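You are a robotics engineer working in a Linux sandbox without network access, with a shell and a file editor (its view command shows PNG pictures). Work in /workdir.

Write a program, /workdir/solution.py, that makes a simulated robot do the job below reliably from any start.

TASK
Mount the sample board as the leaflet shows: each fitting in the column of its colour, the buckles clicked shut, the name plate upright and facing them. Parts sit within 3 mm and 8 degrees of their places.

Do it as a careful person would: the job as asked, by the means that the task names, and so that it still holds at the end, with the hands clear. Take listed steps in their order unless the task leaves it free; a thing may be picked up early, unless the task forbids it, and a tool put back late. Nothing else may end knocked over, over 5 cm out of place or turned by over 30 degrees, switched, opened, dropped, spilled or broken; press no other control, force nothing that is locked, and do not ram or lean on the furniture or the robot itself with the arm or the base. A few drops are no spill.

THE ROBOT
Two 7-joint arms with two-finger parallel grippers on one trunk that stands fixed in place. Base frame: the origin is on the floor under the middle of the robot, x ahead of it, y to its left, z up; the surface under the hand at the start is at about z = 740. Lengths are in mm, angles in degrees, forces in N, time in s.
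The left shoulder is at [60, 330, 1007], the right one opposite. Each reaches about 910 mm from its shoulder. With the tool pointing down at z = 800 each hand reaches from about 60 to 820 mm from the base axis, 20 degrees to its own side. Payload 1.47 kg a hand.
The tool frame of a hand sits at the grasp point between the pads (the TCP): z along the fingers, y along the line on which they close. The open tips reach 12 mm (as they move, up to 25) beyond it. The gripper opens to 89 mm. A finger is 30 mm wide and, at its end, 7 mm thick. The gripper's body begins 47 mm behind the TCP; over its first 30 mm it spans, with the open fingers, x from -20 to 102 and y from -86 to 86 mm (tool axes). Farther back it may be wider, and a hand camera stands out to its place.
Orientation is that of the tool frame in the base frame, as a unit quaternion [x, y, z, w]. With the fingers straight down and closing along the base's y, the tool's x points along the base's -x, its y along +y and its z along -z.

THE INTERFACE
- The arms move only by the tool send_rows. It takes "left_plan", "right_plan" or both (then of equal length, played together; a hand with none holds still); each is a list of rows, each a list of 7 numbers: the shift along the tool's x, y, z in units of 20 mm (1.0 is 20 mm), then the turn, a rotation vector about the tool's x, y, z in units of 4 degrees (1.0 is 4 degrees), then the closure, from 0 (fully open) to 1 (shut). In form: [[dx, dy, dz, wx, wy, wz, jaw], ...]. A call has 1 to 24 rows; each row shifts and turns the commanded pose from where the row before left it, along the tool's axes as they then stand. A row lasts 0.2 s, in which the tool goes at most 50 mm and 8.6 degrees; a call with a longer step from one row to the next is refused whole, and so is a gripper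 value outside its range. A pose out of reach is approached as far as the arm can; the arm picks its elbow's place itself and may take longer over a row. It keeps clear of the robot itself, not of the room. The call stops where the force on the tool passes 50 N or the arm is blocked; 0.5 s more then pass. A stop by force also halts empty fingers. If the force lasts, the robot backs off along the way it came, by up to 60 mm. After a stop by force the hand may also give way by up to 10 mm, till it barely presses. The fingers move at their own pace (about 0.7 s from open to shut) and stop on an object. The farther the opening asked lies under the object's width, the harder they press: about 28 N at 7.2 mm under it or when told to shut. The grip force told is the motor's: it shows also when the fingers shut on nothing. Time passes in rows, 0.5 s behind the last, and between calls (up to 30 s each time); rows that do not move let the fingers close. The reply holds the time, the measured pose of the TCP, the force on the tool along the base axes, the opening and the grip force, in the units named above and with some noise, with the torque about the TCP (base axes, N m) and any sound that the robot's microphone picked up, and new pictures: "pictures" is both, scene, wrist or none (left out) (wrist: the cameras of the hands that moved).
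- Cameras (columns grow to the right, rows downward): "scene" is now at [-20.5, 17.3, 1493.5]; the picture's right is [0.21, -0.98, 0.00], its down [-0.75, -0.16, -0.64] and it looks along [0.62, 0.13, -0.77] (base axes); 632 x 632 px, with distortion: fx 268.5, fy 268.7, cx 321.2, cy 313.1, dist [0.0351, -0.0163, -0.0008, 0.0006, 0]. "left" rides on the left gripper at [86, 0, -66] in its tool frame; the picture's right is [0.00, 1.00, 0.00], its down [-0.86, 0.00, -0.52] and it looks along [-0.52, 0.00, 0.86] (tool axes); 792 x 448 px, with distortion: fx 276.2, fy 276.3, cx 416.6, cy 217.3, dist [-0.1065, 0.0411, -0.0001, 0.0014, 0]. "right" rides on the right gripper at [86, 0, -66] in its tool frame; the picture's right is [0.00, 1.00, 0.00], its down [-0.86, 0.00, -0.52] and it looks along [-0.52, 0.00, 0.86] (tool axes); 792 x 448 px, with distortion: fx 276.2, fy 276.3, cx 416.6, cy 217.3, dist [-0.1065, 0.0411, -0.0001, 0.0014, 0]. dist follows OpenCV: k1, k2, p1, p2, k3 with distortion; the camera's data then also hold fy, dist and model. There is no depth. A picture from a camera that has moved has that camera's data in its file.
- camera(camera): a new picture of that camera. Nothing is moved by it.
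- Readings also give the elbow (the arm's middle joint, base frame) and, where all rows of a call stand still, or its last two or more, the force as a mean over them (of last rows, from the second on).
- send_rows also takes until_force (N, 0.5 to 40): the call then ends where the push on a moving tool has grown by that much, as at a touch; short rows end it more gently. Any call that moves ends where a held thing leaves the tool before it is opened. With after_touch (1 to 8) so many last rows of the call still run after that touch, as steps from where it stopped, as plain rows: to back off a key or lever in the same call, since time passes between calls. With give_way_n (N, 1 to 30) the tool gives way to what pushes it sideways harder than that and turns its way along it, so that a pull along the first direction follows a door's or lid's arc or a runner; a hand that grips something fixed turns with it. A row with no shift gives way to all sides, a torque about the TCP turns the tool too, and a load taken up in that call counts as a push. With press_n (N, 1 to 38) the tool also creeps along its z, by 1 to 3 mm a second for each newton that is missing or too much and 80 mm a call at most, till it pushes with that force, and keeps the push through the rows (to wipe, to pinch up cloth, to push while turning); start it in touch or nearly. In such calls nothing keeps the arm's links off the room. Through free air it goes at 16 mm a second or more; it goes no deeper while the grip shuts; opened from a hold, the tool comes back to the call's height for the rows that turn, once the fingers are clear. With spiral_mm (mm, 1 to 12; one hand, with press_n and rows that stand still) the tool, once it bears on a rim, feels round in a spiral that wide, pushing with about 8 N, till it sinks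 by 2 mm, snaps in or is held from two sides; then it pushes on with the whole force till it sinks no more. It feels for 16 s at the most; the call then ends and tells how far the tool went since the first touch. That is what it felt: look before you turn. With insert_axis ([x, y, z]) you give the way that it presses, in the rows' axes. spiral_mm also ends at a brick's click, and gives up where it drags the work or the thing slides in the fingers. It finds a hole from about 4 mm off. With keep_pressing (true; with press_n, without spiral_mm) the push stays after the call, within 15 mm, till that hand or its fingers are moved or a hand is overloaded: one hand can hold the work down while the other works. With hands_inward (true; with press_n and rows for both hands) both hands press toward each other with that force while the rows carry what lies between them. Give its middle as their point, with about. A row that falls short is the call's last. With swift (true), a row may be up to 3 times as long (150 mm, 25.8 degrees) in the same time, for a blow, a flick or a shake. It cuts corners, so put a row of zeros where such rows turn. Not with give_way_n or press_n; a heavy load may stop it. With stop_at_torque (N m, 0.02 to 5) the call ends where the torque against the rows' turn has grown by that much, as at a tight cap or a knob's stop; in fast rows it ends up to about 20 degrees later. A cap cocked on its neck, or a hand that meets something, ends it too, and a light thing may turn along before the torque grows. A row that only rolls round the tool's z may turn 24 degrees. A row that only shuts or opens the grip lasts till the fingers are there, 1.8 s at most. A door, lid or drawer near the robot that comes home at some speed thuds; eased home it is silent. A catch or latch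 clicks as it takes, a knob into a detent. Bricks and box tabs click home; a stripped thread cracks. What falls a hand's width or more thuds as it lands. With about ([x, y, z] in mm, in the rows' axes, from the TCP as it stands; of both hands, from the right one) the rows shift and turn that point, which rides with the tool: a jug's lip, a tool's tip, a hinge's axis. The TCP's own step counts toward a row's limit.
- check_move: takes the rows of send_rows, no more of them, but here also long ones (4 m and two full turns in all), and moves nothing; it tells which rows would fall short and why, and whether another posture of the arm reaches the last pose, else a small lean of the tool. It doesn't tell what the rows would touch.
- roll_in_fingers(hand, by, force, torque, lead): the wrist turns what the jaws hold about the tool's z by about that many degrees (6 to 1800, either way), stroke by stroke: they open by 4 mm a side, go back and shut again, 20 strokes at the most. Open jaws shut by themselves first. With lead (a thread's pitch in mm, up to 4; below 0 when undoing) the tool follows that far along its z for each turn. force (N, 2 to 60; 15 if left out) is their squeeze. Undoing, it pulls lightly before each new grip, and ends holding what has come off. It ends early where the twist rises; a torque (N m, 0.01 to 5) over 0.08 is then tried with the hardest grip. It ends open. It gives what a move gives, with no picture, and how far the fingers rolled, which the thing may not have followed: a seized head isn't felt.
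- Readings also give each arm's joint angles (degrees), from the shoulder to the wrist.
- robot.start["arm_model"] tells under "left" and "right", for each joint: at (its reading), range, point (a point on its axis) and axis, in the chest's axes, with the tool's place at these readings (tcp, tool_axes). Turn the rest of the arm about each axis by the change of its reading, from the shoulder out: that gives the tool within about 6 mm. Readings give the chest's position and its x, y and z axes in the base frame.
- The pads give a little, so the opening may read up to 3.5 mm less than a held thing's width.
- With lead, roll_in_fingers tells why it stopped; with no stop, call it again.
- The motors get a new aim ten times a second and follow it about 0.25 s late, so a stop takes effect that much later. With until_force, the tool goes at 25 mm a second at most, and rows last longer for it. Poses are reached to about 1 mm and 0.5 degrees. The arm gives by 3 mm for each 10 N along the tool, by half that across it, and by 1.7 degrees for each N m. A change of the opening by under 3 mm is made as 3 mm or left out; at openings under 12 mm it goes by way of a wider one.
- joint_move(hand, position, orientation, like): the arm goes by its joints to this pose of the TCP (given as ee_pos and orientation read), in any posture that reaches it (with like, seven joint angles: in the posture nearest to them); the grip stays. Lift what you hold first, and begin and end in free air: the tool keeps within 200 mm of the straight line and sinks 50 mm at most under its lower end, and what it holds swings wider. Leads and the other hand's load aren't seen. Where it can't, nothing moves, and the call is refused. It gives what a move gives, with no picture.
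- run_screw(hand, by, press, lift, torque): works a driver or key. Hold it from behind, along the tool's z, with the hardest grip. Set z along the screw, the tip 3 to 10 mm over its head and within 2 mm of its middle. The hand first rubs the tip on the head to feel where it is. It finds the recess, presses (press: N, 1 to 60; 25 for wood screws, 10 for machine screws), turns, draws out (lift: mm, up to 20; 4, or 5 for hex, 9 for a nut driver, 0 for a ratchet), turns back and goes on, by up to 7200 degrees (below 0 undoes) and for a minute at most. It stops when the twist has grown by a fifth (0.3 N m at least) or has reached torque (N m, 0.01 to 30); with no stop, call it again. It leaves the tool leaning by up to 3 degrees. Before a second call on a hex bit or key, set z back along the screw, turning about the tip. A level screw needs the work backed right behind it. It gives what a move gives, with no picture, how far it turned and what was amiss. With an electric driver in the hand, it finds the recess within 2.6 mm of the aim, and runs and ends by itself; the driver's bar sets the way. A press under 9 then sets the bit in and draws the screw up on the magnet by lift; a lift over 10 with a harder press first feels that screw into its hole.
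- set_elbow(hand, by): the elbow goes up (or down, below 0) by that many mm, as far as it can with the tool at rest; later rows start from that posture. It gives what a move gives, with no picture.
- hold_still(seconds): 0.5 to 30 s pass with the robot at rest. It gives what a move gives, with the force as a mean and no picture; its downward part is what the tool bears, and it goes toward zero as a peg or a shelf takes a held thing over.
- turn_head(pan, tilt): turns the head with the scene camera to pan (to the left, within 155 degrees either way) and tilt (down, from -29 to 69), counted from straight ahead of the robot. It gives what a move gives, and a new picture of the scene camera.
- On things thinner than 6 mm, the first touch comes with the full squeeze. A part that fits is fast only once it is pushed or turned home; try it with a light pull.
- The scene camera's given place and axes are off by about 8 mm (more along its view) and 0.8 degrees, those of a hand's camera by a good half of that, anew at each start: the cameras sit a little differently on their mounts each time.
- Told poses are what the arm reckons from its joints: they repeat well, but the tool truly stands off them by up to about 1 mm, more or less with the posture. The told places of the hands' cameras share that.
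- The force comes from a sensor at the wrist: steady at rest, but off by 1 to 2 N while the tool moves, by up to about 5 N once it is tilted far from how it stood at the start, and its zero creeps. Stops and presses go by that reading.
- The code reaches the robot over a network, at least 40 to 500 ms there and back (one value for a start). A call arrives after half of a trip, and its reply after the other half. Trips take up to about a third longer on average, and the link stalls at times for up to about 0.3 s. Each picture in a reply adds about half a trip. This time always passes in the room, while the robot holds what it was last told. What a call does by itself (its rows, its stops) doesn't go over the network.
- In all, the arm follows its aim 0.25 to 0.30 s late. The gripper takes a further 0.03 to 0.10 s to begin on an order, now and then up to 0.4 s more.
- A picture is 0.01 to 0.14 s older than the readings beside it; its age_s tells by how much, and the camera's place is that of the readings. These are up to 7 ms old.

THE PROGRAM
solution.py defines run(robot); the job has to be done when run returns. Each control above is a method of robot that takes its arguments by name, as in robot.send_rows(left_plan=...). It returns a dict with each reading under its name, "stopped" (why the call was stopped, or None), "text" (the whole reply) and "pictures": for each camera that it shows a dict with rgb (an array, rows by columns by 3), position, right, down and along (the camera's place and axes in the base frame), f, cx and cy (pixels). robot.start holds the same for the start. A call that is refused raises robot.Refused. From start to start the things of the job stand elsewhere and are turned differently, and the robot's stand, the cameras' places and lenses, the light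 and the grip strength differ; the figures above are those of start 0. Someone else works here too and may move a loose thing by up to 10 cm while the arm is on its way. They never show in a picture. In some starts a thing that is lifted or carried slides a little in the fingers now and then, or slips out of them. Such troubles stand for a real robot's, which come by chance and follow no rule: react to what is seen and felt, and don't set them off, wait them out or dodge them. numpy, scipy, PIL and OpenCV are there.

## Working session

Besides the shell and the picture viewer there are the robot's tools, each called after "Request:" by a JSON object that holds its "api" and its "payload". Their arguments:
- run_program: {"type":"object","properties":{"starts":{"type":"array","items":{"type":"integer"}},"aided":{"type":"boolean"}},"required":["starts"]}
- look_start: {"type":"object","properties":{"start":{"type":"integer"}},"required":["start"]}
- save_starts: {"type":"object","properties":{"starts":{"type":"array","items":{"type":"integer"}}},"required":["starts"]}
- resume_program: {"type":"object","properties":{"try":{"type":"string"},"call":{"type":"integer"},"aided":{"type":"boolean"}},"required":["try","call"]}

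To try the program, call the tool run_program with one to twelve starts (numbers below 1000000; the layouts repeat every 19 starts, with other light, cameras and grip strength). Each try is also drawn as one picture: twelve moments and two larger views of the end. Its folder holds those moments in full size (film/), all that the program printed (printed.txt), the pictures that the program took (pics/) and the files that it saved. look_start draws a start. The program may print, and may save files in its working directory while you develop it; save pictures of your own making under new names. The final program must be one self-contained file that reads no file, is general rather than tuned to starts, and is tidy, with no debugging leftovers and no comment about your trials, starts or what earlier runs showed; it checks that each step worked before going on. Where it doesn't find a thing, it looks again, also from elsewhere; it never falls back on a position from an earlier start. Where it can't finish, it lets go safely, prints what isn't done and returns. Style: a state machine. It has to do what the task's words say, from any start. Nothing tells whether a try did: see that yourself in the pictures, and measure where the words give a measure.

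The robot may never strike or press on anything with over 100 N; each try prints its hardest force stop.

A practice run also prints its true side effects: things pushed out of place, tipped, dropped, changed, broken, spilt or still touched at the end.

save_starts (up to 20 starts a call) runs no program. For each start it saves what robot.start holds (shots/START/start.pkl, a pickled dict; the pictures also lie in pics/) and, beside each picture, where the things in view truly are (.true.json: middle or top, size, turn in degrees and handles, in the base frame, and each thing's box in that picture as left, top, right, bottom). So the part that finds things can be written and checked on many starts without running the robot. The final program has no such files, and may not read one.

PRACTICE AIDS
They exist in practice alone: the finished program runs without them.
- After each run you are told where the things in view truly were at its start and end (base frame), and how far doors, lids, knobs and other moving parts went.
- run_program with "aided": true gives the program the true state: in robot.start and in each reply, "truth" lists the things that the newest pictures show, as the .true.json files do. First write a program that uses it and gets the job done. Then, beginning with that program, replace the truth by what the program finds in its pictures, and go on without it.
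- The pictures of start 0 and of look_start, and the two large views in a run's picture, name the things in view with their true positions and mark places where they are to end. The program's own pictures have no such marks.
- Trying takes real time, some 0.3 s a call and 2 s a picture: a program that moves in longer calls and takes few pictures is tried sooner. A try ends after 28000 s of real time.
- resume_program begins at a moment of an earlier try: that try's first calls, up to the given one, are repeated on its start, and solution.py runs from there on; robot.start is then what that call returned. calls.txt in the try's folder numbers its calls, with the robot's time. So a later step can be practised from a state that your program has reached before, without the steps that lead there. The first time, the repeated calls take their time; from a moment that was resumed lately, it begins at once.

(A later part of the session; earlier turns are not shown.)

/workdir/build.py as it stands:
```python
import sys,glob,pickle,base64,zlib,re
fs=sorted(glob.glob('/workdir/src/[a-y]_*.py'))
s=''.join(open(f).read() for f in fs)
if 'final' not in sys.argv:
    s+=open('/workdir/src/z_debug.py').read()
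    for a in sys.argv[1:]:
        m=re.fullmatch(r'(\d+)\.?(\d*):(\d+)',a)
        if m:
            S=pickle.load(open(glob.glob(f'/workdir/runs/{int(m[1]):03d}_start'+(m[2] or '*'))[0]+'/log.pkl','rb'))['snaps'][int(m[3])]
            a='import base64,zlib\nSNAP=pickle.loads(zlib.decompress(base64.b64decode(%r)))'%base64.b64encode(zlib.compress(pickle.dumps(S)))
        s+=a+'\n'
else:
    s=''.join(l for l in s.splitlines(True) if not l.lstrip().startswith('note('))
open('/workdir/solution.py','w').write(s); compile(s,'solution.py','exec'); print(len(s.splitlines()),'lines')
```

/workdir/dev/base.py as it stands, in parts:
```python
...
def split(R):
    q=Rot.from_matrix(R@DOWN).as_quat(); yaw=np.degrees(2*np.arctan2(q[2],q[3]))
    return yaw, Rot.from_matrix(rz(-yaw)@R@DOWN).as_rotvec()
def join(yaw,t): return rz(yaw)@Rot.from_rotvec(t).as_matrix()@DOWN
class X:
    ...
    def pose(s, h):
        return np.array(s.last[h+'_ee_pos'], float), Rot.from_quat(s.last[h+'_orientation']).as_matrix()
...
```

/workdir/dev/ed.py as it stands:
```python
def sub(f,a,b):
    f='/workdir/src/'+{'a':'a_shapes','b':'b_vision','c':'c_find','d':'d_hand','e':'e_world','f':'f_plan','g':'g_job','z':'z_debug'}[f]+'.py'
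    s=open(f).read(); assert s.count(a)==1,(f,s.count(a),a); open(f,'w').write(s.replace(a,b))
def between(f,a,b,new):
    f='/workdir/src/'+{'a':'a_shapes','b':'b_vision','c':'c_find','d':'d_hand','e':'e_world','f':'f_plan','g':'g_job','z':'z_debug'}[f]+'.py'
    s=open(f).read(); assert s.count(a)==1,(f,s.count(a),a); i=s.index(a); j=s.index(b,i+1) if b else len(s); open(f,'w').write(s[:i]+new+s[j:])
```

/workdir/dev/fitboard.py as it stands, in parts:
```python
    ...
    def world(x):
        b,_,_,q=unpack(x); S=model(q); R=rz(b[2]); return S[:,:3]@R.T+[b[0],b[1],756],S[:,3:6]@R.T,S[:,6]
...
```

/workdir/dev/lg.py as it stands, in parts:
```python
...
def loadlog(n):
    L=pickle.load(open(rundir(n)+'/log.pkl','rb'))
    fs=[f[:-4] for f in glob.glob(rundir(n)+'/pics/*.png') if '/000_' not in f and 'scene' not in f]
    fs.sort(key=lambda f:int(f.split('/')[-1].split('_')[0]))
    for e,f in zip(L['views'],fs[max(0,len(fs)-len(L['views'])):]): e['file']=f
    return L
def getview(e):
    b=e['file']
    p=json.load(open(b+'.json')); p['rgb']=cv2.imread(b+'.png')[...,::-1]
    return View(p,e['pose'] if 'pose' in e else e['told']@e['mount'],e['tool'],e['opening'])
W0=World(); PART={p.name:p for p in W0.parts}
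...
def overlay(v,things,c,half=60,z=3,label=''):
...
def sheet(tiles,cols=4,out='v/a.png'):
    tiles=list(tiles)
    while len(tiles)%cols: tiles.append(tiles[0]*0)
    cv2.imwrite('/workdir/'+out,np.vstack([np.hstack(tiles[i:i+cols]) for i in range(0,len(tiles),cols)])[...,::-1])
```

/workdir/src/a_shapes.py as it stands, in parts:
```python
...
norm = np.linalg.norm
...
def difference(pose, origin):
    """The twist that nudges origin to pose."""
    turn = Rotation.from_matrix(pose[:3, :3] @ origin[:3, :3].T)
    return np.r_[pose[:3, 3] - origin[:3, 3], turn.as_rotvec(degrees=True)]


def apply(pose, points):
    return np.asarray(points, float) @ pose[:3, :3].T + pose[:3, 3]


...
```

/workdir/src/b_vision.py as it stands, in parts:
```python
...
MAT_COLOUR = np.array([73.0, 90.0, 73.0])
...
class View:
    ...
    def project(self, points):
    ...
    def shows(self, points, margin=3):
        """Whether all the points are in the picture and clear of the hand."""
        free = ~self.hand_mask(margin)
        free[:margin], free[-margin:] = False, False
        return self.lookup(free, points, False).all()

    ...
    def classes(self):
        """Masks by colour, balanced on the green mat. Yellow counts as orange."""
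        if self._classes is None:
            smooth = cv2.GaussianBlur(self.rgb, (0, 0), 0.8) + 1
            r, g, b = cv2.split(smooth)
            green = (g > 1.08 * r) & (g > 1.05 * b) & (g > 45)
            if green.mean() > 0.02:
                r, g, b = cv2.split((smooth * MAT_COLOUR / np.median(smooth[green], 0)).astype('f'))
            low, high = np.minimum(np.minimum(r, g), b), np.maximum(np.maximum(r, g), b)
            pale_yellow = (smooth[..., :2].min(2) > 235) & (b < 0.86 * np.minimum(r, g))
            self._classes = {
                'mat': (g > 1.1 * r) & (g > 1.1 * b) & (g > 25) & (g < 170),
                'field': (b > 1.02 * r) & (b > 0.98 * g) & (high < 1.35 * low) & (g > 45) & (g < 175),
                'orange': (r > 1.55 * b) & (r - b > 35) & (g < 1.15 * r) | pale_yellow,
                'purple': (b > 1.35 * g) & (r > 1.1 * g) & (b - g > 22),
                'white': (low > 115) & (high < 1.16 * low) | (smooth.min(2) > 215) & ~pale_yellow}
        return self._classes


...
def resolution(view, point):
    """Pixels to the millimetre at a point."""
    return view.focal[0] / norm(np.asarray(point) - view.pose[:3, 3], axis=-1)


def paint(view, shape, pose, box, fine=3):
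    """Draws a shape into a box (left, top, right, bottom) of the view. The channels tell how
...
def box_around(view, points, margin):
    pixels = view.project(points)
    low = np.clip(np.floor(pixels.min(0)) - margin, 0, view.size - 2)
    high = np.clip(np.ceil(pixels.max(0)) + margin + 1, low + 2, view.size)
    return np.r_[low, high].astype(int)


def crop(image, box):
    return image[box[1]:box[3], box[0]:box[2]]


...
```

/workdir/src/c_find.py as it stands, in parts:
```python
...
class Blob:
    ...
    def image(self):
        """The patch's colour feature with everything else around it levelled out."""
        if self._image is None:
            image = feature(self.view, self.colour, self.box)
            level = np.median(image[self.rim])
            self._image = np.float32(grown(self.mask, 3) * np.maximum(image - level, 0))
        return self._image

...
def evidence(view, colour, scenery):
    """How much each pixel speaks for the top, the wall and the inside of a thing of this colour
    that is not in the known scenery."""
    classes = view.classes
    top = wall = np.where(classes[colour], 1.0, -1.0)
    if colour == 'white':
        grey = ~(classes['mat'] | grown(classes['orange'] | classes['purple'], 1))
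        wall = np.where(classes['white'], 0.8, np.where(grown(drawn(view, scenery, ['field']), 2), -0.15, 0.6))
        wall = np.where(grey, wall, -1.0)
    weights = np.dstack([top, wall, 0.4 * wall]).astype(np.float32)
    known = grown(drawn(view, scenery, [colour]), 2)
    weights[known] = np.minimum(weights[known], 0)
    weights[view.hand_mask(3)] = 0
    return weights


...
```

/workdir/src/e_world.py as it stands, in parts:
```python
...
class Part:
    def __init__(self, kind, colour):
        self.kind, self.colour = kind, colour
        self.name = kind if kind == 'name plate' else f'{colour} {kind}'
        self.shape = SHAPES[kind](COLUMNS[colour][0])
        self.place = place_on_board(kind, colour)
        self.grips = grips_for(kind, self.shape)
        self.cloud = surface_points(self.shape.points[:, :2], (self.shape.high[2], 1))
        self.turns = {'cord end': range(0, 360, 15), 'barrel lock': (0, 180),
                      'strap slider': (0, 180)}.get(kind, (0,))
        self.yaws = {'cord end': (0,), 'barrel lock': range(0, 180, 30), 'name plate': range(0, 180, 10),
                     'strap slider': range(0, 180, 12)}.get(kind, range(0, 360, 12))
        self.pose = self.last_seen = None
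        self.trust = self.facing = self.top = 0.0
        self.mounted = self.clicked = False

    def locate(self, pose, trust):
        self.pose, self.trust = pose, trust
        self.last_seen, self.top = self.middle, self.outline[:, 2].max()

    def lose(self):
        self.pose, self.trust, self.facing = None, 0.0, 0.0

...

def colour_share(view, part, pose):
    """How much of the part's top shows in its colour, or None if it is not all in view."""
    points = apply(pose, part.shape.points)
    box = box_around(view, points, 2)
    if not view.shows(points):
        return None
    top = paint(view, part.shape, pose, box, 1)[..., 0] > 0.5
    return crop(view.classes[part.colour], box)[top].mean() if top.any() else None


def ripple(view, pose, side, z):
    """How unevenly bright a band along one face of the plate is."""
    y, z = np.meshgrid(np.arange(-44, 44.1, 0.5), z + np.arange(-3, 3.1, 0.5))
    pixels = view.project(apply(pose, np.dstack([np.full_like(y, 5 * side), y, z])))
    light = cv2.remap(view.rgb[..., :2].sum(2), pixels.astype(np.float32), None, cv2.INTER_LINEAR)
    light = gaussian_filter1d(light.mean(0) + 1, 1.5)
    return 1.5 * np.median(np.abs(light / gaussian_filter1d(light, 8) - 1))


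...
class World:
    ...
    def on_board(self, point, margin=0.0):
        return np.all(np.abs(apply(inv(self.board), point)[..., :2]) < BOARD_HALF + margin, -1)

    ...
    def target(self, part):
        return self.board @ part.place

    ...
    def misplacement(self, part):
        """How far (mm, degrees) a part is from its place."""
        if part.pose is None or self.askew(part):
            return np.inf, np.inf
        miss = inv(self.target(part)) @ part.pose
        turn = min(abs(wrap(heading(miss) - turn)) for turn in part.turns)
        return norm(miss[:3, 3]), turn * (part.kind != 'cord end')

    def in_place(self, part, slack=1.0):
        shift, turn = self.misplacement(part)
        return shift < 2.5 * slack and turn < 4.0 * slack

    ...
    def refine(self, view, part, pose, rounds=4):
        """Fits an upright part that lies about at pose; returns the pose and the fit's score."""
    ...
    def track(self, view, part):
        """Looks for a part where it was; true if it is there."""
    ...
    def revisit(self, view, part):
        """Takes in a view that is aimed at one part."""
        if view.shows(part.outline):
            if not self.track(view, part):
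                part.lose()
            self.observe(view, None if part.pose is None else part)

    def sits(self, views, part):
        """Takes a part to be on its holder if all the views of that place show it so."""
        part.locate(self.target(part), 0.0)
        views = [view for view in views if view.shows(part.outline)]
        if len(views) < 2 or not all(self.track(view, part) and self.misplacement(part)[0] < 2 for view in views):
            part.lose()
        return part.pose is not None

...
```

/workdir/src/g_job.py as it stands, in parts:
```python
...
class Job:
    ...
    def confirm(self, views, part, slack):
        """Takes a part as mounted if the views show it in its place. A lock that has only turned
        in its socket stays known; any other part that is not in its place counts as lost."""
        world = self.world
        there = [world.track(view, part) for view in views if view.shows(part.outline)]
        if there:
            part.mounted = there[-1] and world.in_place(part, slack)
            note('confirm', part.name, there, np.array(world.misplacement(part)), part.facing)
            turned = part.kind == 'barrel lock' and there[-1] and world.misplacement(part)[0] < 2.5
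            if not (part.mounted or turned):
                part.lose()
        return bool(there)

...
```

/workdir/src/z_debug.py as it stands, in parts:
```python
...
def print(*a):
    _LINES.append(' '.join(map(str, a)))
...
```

```bash
cd /workdir && for s in 217 308; do grep -n "track\|confirm\|pinned\|search" runs/033_start$s/log.txt | tail -22 | sed 's/  */ /g' | cut -c1-130; echo; done; cat > dev/glare.py <<'E'
def pair(e,c,half=50,label=''):
    v=getview(e); a=overlay(v,[],c,half,2,label or f"{e['call']} {e['state']}")
    cl=v.classes; m=np.zeros_like(v.rgb)
    for k,col in dict(mat=(0,120,0),field=(90,90,120),white=(255,255,255),orange=(255,140,0),purple=(160,0,200)).items(): m[cl[k]]=col
    v.rgb=m; return np.vstack([a,overlay(v,[],c,half,2)])
E
python - <<'E'
exec(open('dev/lg.py').read()); exec(open('dev/glare.py').read())
tiles=[]
for run,name in (('33.217','purple strap ring'),('33.308','orange barrel lock')):
    L=loadlog(run); n=0
    for e in L['views']:
        if e['part']==name and e['state'] in ('approach','verify','search') and n<(6 if 'ring' in name else 7):
            W0.board=e['board']; P=e['parts'][name][0] if e['state']=='approach' else W0.target(PART[name]); v=getview(e)
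            tiles.append(pair(e,v.project(P[:3,3]+(0,0,8)))); n+=1
    if 'ring' in name:
        for e in L['views'][:5]:
            v=getview(e); P=np.array([460,282,744.])
            if v.shows([P]): tiles.append(pair(e,v.project(P)))
sheet(tiles[:16],8)
E
```

```text
141: confirm purple cord end [True] [0.43 0. ] 0.0
143: track orange cord end [-0.24 -1.02 0. 0. 0. 0. ] 0.977 1.0
153: track orange cord end [0.33 0.57 0. 0. 0. 0. ] 0.937 1.0
154: confirm orange cord end [True] [0.66 0. ] 0.0
156: track white strap ring [-1.03 -0.73 0. 0. 0. 0.05] 0.987 0.843
166: track white strap ring [-0.55 -0.18 0. 0. 0. -0.01] 0.913 0.914
167: confirm white strap ring [True] [0.58 0.01] 0.0
169: track purple strap ring [-0.86 0.08 0. 0. 0. -0.03] 0.907 0.797
179: track purple strap ring [0.6 0.06 0. 0. 0. 0.57] 0.68 0.466
180: confirm purple strap ring [False] [0. 0.] 0.0
182: track purple strap ring [ 0.56 -0.02 0. 0. 0. 0.28] 0.756 0.477
183: pinned purple strap ring [491.49 74.38 764. ] 0.7 36.545 [486.37 71. 755.43 -1.07 1.28 0.12]
184: pinned purple strap ring [470.77 72.16 764. ] 0.693 35.531 [486.39 70.94 755.39 -1.19 1.06 0.03]
185: pinned purple strap ring [481.56 92.46 764. ] 0.691 44.096 [486.45 70.95 755.38 -1.08 0.71 0.01]
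186: pinned purple strap ring [574.54 100.69 748. ] -0.0 -224.795 [543.27 99.68 767.26 94.21 3.92 -17.63]
187: track purple strap ring [0.44 1.04 0. 0. 0. 1.16] 0.539 0.793
188: track purple strap ring [ 0.46 -1.17 0. 0. 0. 0.1 ] 0.848 0.602
189: track purple strap ring [-0.04 -0.14 0. 0. 0. -0.86] 0.765 0.367
190: pinned purple strap ring [492.04 66.14 764. ] 0.719 195.787 [487.16 72.61 755.25 3.78 -2.5 1.8 ]
191: pinned purple strap ring [497.93 71.16 764. ] 0.0 -17.737 [486.69 70.99 755.39 0.03 -1.09 1.3 ]
192: pinned purple strap ring [472.4 72.61 764. ] 0.0 -30.775 [486.72 71. 755.37 0.15 -1.3 2.46]
193:[288-354] t=644 cpu=27.8 search purple strap ring left J=[-14, -43, -2, 156, -1, 68, -159]

30: track name plate [ 0.53 -1.18 0. 0. 0. 0.12] 0.985 0.998
41: track name plate [0.34 0.33 0. 0. 0. 0.39] 0.94 0.975
42: track name plate [ 0.68 -0.51 0. 0. 0. -0.13] 0.922 0.997
44: confirm name plate [True, True] [1.03 0.27] 1.0
46: track white barrel lock [-0.32 0.18 0. 0. 0. 0. ] 0.887 0.898
57: track white barrel lock [0.37 0.08 0. 0. 0. 0. ] 0.918 0.861
58: track white barrel lock [0.09 0. 0. 0. 0. 0. ] 0.914 0.896
59: confirm white barrel lock [True, True] [0.47 0.21] 0.872
61: track purple barrel lock [-0.5 0.14 0. 0. 0. 0. ] 0.943 0.955
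72: track purple barrel lock [ 0.37 -0.06 0. 0. 0. 0. ] 0.78 0.907
73: track purple barrel lock [-0.08 0. 0. 0. 0. 0. ] 0.784 0.91
74: confirm purple barrel lock [True, True] [0.3 2. ] 0.872
76: track orange barrel lock [ 0.71 -0.04 0. 0. 0. 0. ] 0.947 0.998
87: track orange barrel lock [0.64 0.15 0. 0. 0. 0. ] 0.438 0.546
88: track orange barrel lock [0.39 0.15 0. 0. 0. 0. ] 0.726 0.458
89: confirm orange barrel lock [False, False] [0. 0.] 0.2
91: track orange barrel lock [0.66 0.02 0. 0. 0. 0. ] 0.72 0.437
92: pinned orange barrel lock [630.41 36.29 764. ] 0.539 69.987 [630.77 37.7 755.41 1.18 -0.55 7.23]
93: track orange barrel lock [1.14 0.15 0. 0. 0. 0. ] 0.747 0.373
94: pinned orange barrel lock [625.35 37.39 764. ] 0.531 87.806 [630.45 37.69 755.65 1.07 0.21 6.29]
95:[147-201] t=425 cpu=7.9 search orange barrel lock right J=[-22, 54, 2, 39, -1, 87, -164]
```

View /workdir/v/a.png

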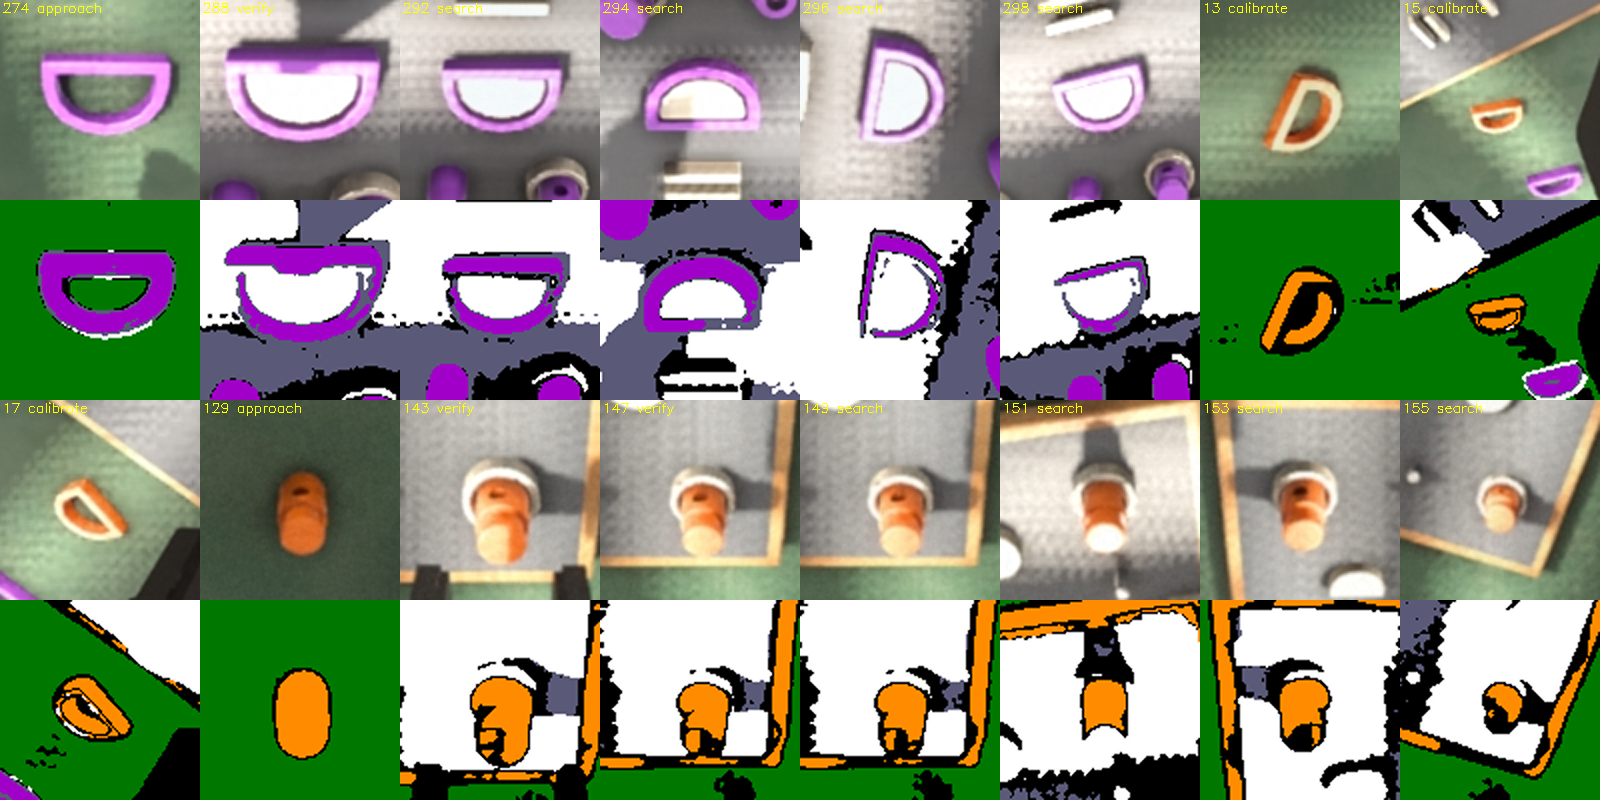

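```bash
cd /workdir && cat > dev/pale.py <<'E'
exec(open('dev/lg.py').read())
out={}
for run in sys.argv[1:]:
    L=loadlog(run); R=[]
    for e in L['views']:
        if e['state'] not in ('approach','verify','inspect','search') : continue
        if e['state']=='approach' and e['call']%2 and not run.endswith(('217','308','212')): continue
        v=getview(e); sm=cv2.GaussianBlur(v.rgb,(0,0),0.8)+1; r,g,b=cv2.split(sm); green=(g>1.08*r)&(g>1.05*b)&(g>45)
        bal=sm*MAT_COLOUR/np.median(sm[green],0) if green.mean()>0.02 else sm
        W0.board=e['board']
        for n,(P,m) in e['parts'].items():
            if n==e['part'] and e['state']=='search' and run.endswith(('217','308','212')): P=W0.target(PART[n])
            if P is None or not(m or n==e['part']) or resolution(v,P[:3,3])<1.0: continue
            p=PART[n]; pts=apply(P,p.shape.points)
            if not v.shows(pts): continue
            box=box_around(v,pts,1); top=cv2.erode((paint(v,p.shape,P,box,1)[...,0]>0.9).astype('u1'),np.ones((3,3),'u1'))>0
            if top.sum()>15: R.append((n,p.colour,e['call'],np.median(crop(sm,box)[top],0),np.median(crop(bal,box)[top],0)))
    out[run]=R
pickle.dump(out,open('/tmp/pale.pkl','wb'))
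for run,R in out.items():
    o=lambda x:min(x[3][0]-x[3][2],x[4][0]-x[4][2]); q=lambda x:min(x[3][2]-x[3][1],x[4][2]-x[4][1],x[3][0]-x[3][1],x[4][0]-x[4][1])
    f=lambda c,k,qs:np.percentile([k(x) for x in R if x[1]==c and x[0]!='name plate'],qs).round().astype(int).tolist()
    print(run,'white: r-b',f('white',o,(50,100)),'purp',f('white',q,(50,100)),'| orange r-b',f('orange',o,(0,10,50)),'| purple',f('purple',q,(0,10,50)))
E
python dev/pale.py 33.217 33.308 26.212 22.224 26.235 26.210 26.211 26.204 26.233 22.226 22.202 26.203 26.201 2>&1 | tail -20
```

```text
33.217 white: r-b [-8, 5] purp [-9, -5] | orange r-b [78, 94, 112] | purple [21, 37, 55]
33.308 white: r-b [6, 9] purp [-11, -9] | orange r-b [0, 3, 65] | purple [54, 55, 67]
26.212 white: r-b [3, 12] purp [-6, -3] | orange r-b [14, 26, 63] | purple [41, 47, 52]
22.224 white: r-b [-3, 11] purp [-11, -7] | orange r-b [93, 109, 123] | purple [41, 49, 58]
26.235 white: r-b [7, 11] purp [-8, -5] | orange r-b [104, 119, 139] | purple [38, 44, 54]
26.210 white: r-b [6, 13] purp [-11, -1] | orange r-b [120, 125, 145] | purple [42, 49, 57]
26.211 white: r-b [9, 15] purp [-6, -3] | orange r-b [113, 123, 148] | purple [41, 46, 58]
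26.204 white: r-b [5, 12] purp [-9, -5] | orange r-b [36, 111, 134] | purple [6, 47, 58]
26.233 white: r-b [-5, 6] purp [-15, -9] | orange r-b [99, 112, 126] | purple [44, 47, 56]
22.226 white: r-b [3, 11] purp [-5, -1] | orange r-b [94, 101, 127] | purple [43, 47, 56]
22.202 white: r-b [-6, 11] purp [-7, 0] | orange r-b [85, 92, 137] | purple [43, 50, 59]
26.203 white: r-b [7, 16] purp [-8, -6] | orange r-b [110, 120, 133] | purple [43, 46, 54]
26.201 white: r-b [-11, 0] purp [-14, -8] | orange r-b [98, 113, 131] | purple [42, 48, 54]
```

```bash
cd /workdir && python - <<'E'
exec(open('dev/ed.py').read())
between('b','''        """Masks by colour, balanced on the green mat. Yellow counts as orange."""''',"        return self._classes",'''        """Masks by colour, balanced on the green mat. Yellow counts as orange. Strong light pales
        the colours, up to a glare that may be any of them."""
        if self._classes is None:
            raw = balanced = cv2.GaussianBlur(self.rgb, (0, 0), 0.8) + 1
            r, g, b = cv2.split(raw)
            green = (g > 1.08 * r) & (g > 1.05 * b) & (g > 45)
            if green.mean() > 0.02:
                balanced = raw * np.float32(MAT_COLOUR / np.median(raw[green], 0))
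            r, g, b = cv2.split(balanced)
            low, high = balanced.min(2), balanced.max(2)

            def pale(more, less, by):
                lead = np.minimum(*(image[..., more] - image[..., less] for image in (raw, balanced)))
                return (raw.max(2) > 190) & (lead > by)

            pale_orange = pale(0, 2, 26) & (g < 1.1 * r) & (g > b)
            self._classes = {
                'mat': (g > 1.1 * r) & (g > 1.1 * b) & (g > 25) & ((g < 170) | green),
                'field': (b > 1.02 * r) & (b > 0.98 * g) & (high < 1.35 * low) & (g > 45) & (g < 175),
                'orange': (r > 1.55 * b) & (r - b > 35) & (g < 1.15 * r) | pale_orange,
                'purple': (b > 1.35 * g) & (r > 1.1 * g) & (b - g > 22) | pale(2, 1, 18) & pale(0, 1, 12),
                'white': (low > 115) & (high < 1.16 * low) | (raw.min(2) > 215) & ~pale_orange,
                'glare': raw.min(2) > 205}
''')
between('e',"def colour_share(view, part, pose):","def ripple(",'''def colour_share(view, part, pose):
    """How much of the part's top shows in its colour, or None if it is not all in view.
    Where glare hides much of the top, the walls count too."""
    points = apply(pose, part.shape.points)
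    if not view.shows(points):
        return None
    box = box_around(view, points, 2)
    top, wall = np.moveaxis(paint(view, part.shape, pose, box, 1)[..., :2] > 0.5, 2, 0)
    coloured, glare = (crop(view.classes[name], box) for name in (part.colour, 'glare'))
    telling = coloured | ~glare
    if (top & telling).sum() < 0.7 * top.sum():
        top = (top | wall) & telling
    return coloured[top].mean() if top.any() else None


''')
sub('c',"    top = wall = np.where(classes[colour], 1.0, -1.0)\n","    top = wall = np.where(classes[colour], 1.0, np.where(classes['glare'], -0.2, -1.0))\n")
sub('e',"""        if len(views) < 2 or not all(self.track(view, part) and self.misplacement(part)[0] < 2 for view in views):
""","""        if sum(self.track(view, part) and self.misplacement(part)[0] < 2 for view in views) < 2:
""")
sub('e','''"""Takes a part to be on its holder if all the views of that place show it so."""''','''"""Takes a part to be on its holder if two of the views show it there."""''')
sub('e',"""        if score < 0.85 - 0.35 * self.on_board(pose[:3, 3]) or (share or 0) < 0.5 \\
                or norm(difference(pose, part.pose)[:3]) > 6:
            return False
""","""        wanted = 0.5 if self.on_board(pose[:3, 3]) else max(0.5, 0.85 - 0.1 * part.misses)
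        if score < wanted or (share or 0) < 0.5 or norm(difference(pose, part.pose)[:3]) > 6:
            return False
""")
sub('e',"""            if not self.track(view, part):
                part.lose()
            self.observe""","""            if not self.track(view, part):
                part.misses += 1
                part.lose()
            self.observe""")
sub('e',"        self.mounted = self.clicked = False\n","        self.mounted = self.clicked = False\n        self.misses = 0  # close looks that didn't find it; in harsh light a poorer match has to do\n")
sub('g',"""            part.mounted = there[-1] and world.in_place(part, slack)""","""            part.mounted = any(there) and world.in_place(part, slack)""")
sub('g',"""'barrel lock' and there[-1] and""","""'barrel lock' and any(there) and""")
E
cat > dev/ttrack.py <<'E'
exec(open('dev/lg.py').read()); exec(open('dev/glare.py').read())
note=lambda *a:None
tiles=[]
for run,name in (('33.217','purple strap ring'),('33.308','orange barrel lock'),('26.212','orange strap ring')):
    L=loadlog(run); res=[]; neg=[]
    for e in L['views']:
        if e['part']==name and e['state'] in ('verify','search') and len(res)<16:
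            v=getview(e); W=W0; W.board=e['board']; part=PART[name]
            for p in W.parts:
                p.pose=None; P,m=e['parts'][p.name]; p.mounted=m
                if P is not None: p.locate(P,1)
            T=W.target(part)
            if not v.shows(apply(T,part.shape.points)) or resolution(v,T[:3,3])<1: continue
            P,sc=W.refine(v,part,T,6); res.append(f'{sc:.2f}/{colour_share(v,part,P):.2f}/{norm((P-T)[:3,3]):.1f}')
            if len(res)<6: tiles.append(pair(e,v.project(T[:3,3]+(0,0,8))))
            if len(res)<7:
              for q in W.parts:
                if not q.mounted and q is not part and q.kind!='buckle prong' and v.shows(apply(W.target(q),q.shape.points)):
                    P,sc=W.refine(v,q,W.target(q),6); neg.append((round(float(min(sc,colour_share(v,q,P) or 0)),2),q.name,round(float(sc),2),round(norm((P-W.target(q))[:3,3]),1)))
    print(run,' '.join(res)); print('   empty:',sorted(neg)[::-1][:4])
sheet(tiles[:16],8)
E
python dev/ttrack.py
```

```text
33.217 0.68/0.71/0.8 0.76/0.82/0.6 0.65/0.91/1.5 0.70/0.85/1.2 0.76/0.90/0.8 0.54/0.87/1.1 0.85/0.94/0.9 0.77/0.69/0.9 0.80/0.93/1.0 0.86/0.88/1.1
   empty: [(0.06, 'white strap slider', 0.53, np.float64(0.3)), (0.05, 'white strap slider', 0.4, np.float64(0.5)), (0.04, 'white strap slider', 0.41, np.float64(0.7)), (0.04, 'white strap slider', 0.41, np.float64(0.5))]
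33.308 0.46/0.95/0.7 0.73/0.97/0.7 0.72/0.98/0.7 0.60/0.78/0.7 0.66/0.90/1.1 0.75/0.98/1.1 0.56/0.77/0.7 0.64/0.88/1.0
   empty: [(0.05, 'white strap ring', 0.88, np.float64(1.9)), (0.05, 'white cord end', 0.21, np.float64(4.7)), (0.04, 'white strap slider', 0.57, np.float64(1.8)), (0.03, 'white cord end', 0.11, np.float64(1.5))]
26.212 0.37/0.88/0.9 0.72/0.79/1.1 0.70/0.74/0.9 0.67/0.75/1.1 0.73/0.75/0.9 0.72/0.83/0.6 0.66/0.78/1.1 0.60/0.94/1.1 0.72/0.83/0.6 0.54/0.79/1.7 0.66/0.84/0.8 0.81/0.82/0.3 0.77/0.78/1.1 0.86/0.92/0.7 0.45/0.88/0.6 0.67/0.78/0.6
   empty: [(0.07, 'white buckle housing', 0.23, np.float64(0.8)), (0.02, 'white strap slider', 0.56, np.float64(0.5)), (0.02, 'white strap slider', 0.47, np.float64(0.4)), (0.02, 'white strap slider', 0.02, np.float64(0.5))]
```

View /workdir/v/a.png

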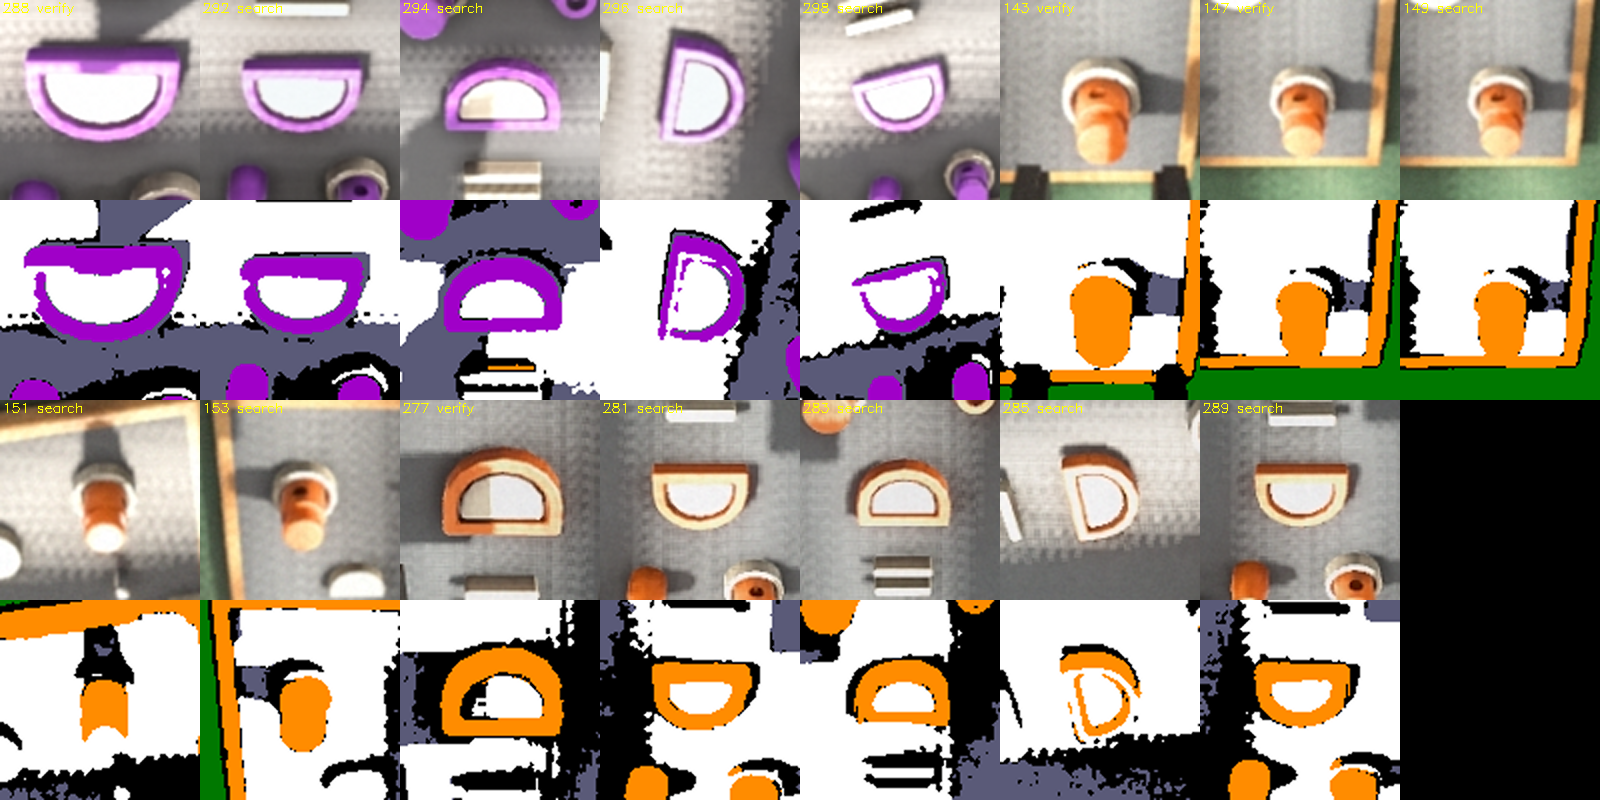

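```bash
cd /workdir && python build.py && wc -l solution.py src/*.py && tail -40 solution.py
```

```text
2512 lines
  2512 solution.py
   329 src/a_shapes.py
   235 src/b_vision.py
   279 src/c_find.py
   239 src/d_hand.py
   526 src/e_world.py
   316 src/f_plan.py
   512 src/g_job.py
    76 src/z_debug.py
  5024 total
        hands=[dict(offset=h.offset,camera=h.camera,jaw=h.jaw,aim=h.aim,parked=h.parked) for h in J.hands],
        start={k:J.robot.start[k] for k in ('arm_model','chest position')})
def restore(J,S):
    w=J.world; w.board,w.leaflet,w.tall,w.clutter=S['board'],S['leaflet'],S['tall'],S['clutter']
    w.mat,w.seen,w.sharp=[np.unpackbits(m)[:w.mat.size].reshape(w.mat.shape)>0 for m in S['maps']]
    for p,d in zip(w.parts,S['parts']):
        p.__dict__.update(d)
        if p.pose is not None: p.locate(p.pose,p.trust)
    for h,d in zip(J.hands,S['hands']): h.__dict__.update(d)
def run(robot):
    global JOB
    robot = Spy(robot)
    if SNAP: robot.start=dict(robot.start,**SNAP['start'],pictures={n:dict(position=(0,0,0),right=(1,0,0),down=(0,1,0),along=(0,0,1),rgb=np.zeros((448,792,3),'u1'),f=276.2,cx=416.6,cy=217.3,dist=[-0.1065,0.0411,0,0,0]) for n in ('left','right')}); robot.n=SNAP['call']
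    J = JOB = Job(robot); state = J.clear_arms; LOG['snaps']={}
    if SNAP: restore(J,SNAP); state=J.choose
    try:
        if SETUP: state=SETUP(J) or state
        while state:
            J.state_name = state.__name__; t0 = time.process_time(); n0 = robot.n
            if J.state_name=='choose':
                LOG['snaps'][n0]=dict(snapshot(J),call=n0)
            nxt = state(); R = J.hands[0].readings
            h = J.move.hand if J.move else J.hands[0]
            if J.state_name != 'choose':
                print(f"[{n0}-{robot.n}] t={R['time_s']:.0f} cpu={time.process_time()-t0:.1f} {J.state_name} {J.part.name if J.part else ''} {h.name} J={np.round(R[h.name+'_joint angles']).astype(int).tolist()}")
            if J.state_name == 'approach' and J.move:
                m = J.move; note('plan', 'mounts' if m.mounts else f'RELAY {m.goal[:3,3]}', 'cost', m.cost, 'gripyaw', m.grip.key[0]*15, 'pitch', m.grip.pitch, 'open', m.opening, 'facing', J.part.facing, None if J.part.pose is None else J.part.pose)
            if J.state_name == 'survey':
                note('board', J.world.board, 'leaflet', J.world.leaflet, 'clutter', len(J.world.clutter))
                for hd in J.hands: note(hd.name, hd.camera, hd.offset)
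                for p in J.world.parts: note(p.name, None if p.pose is None else np.r_[p.pose[:3, 3], heading(p.pose)], p.trust, p.facing)
                LOG['maps'] = (J.world.mat.copy(), J.world.seen.copy(), J.world.clutter, J.world.tall)
            if STOP_AT and STOP_AT(J): break
            state = nxt
    except Exception:
        print(traceback.format_exc())
    pickle.dump(LOG, open('log.pkl', 'wb')); open('log.txt', 'w').write('\n'.join(_LINES) + '\n')
    builtins.print('unmounted:', [p.name for p in J.world.parts if not p.mounted], 'snaps', sum('SOUND' in l and 'snap' in l for l in _LINES))
SNAP = SETUP = None
STOP_AT = None
```

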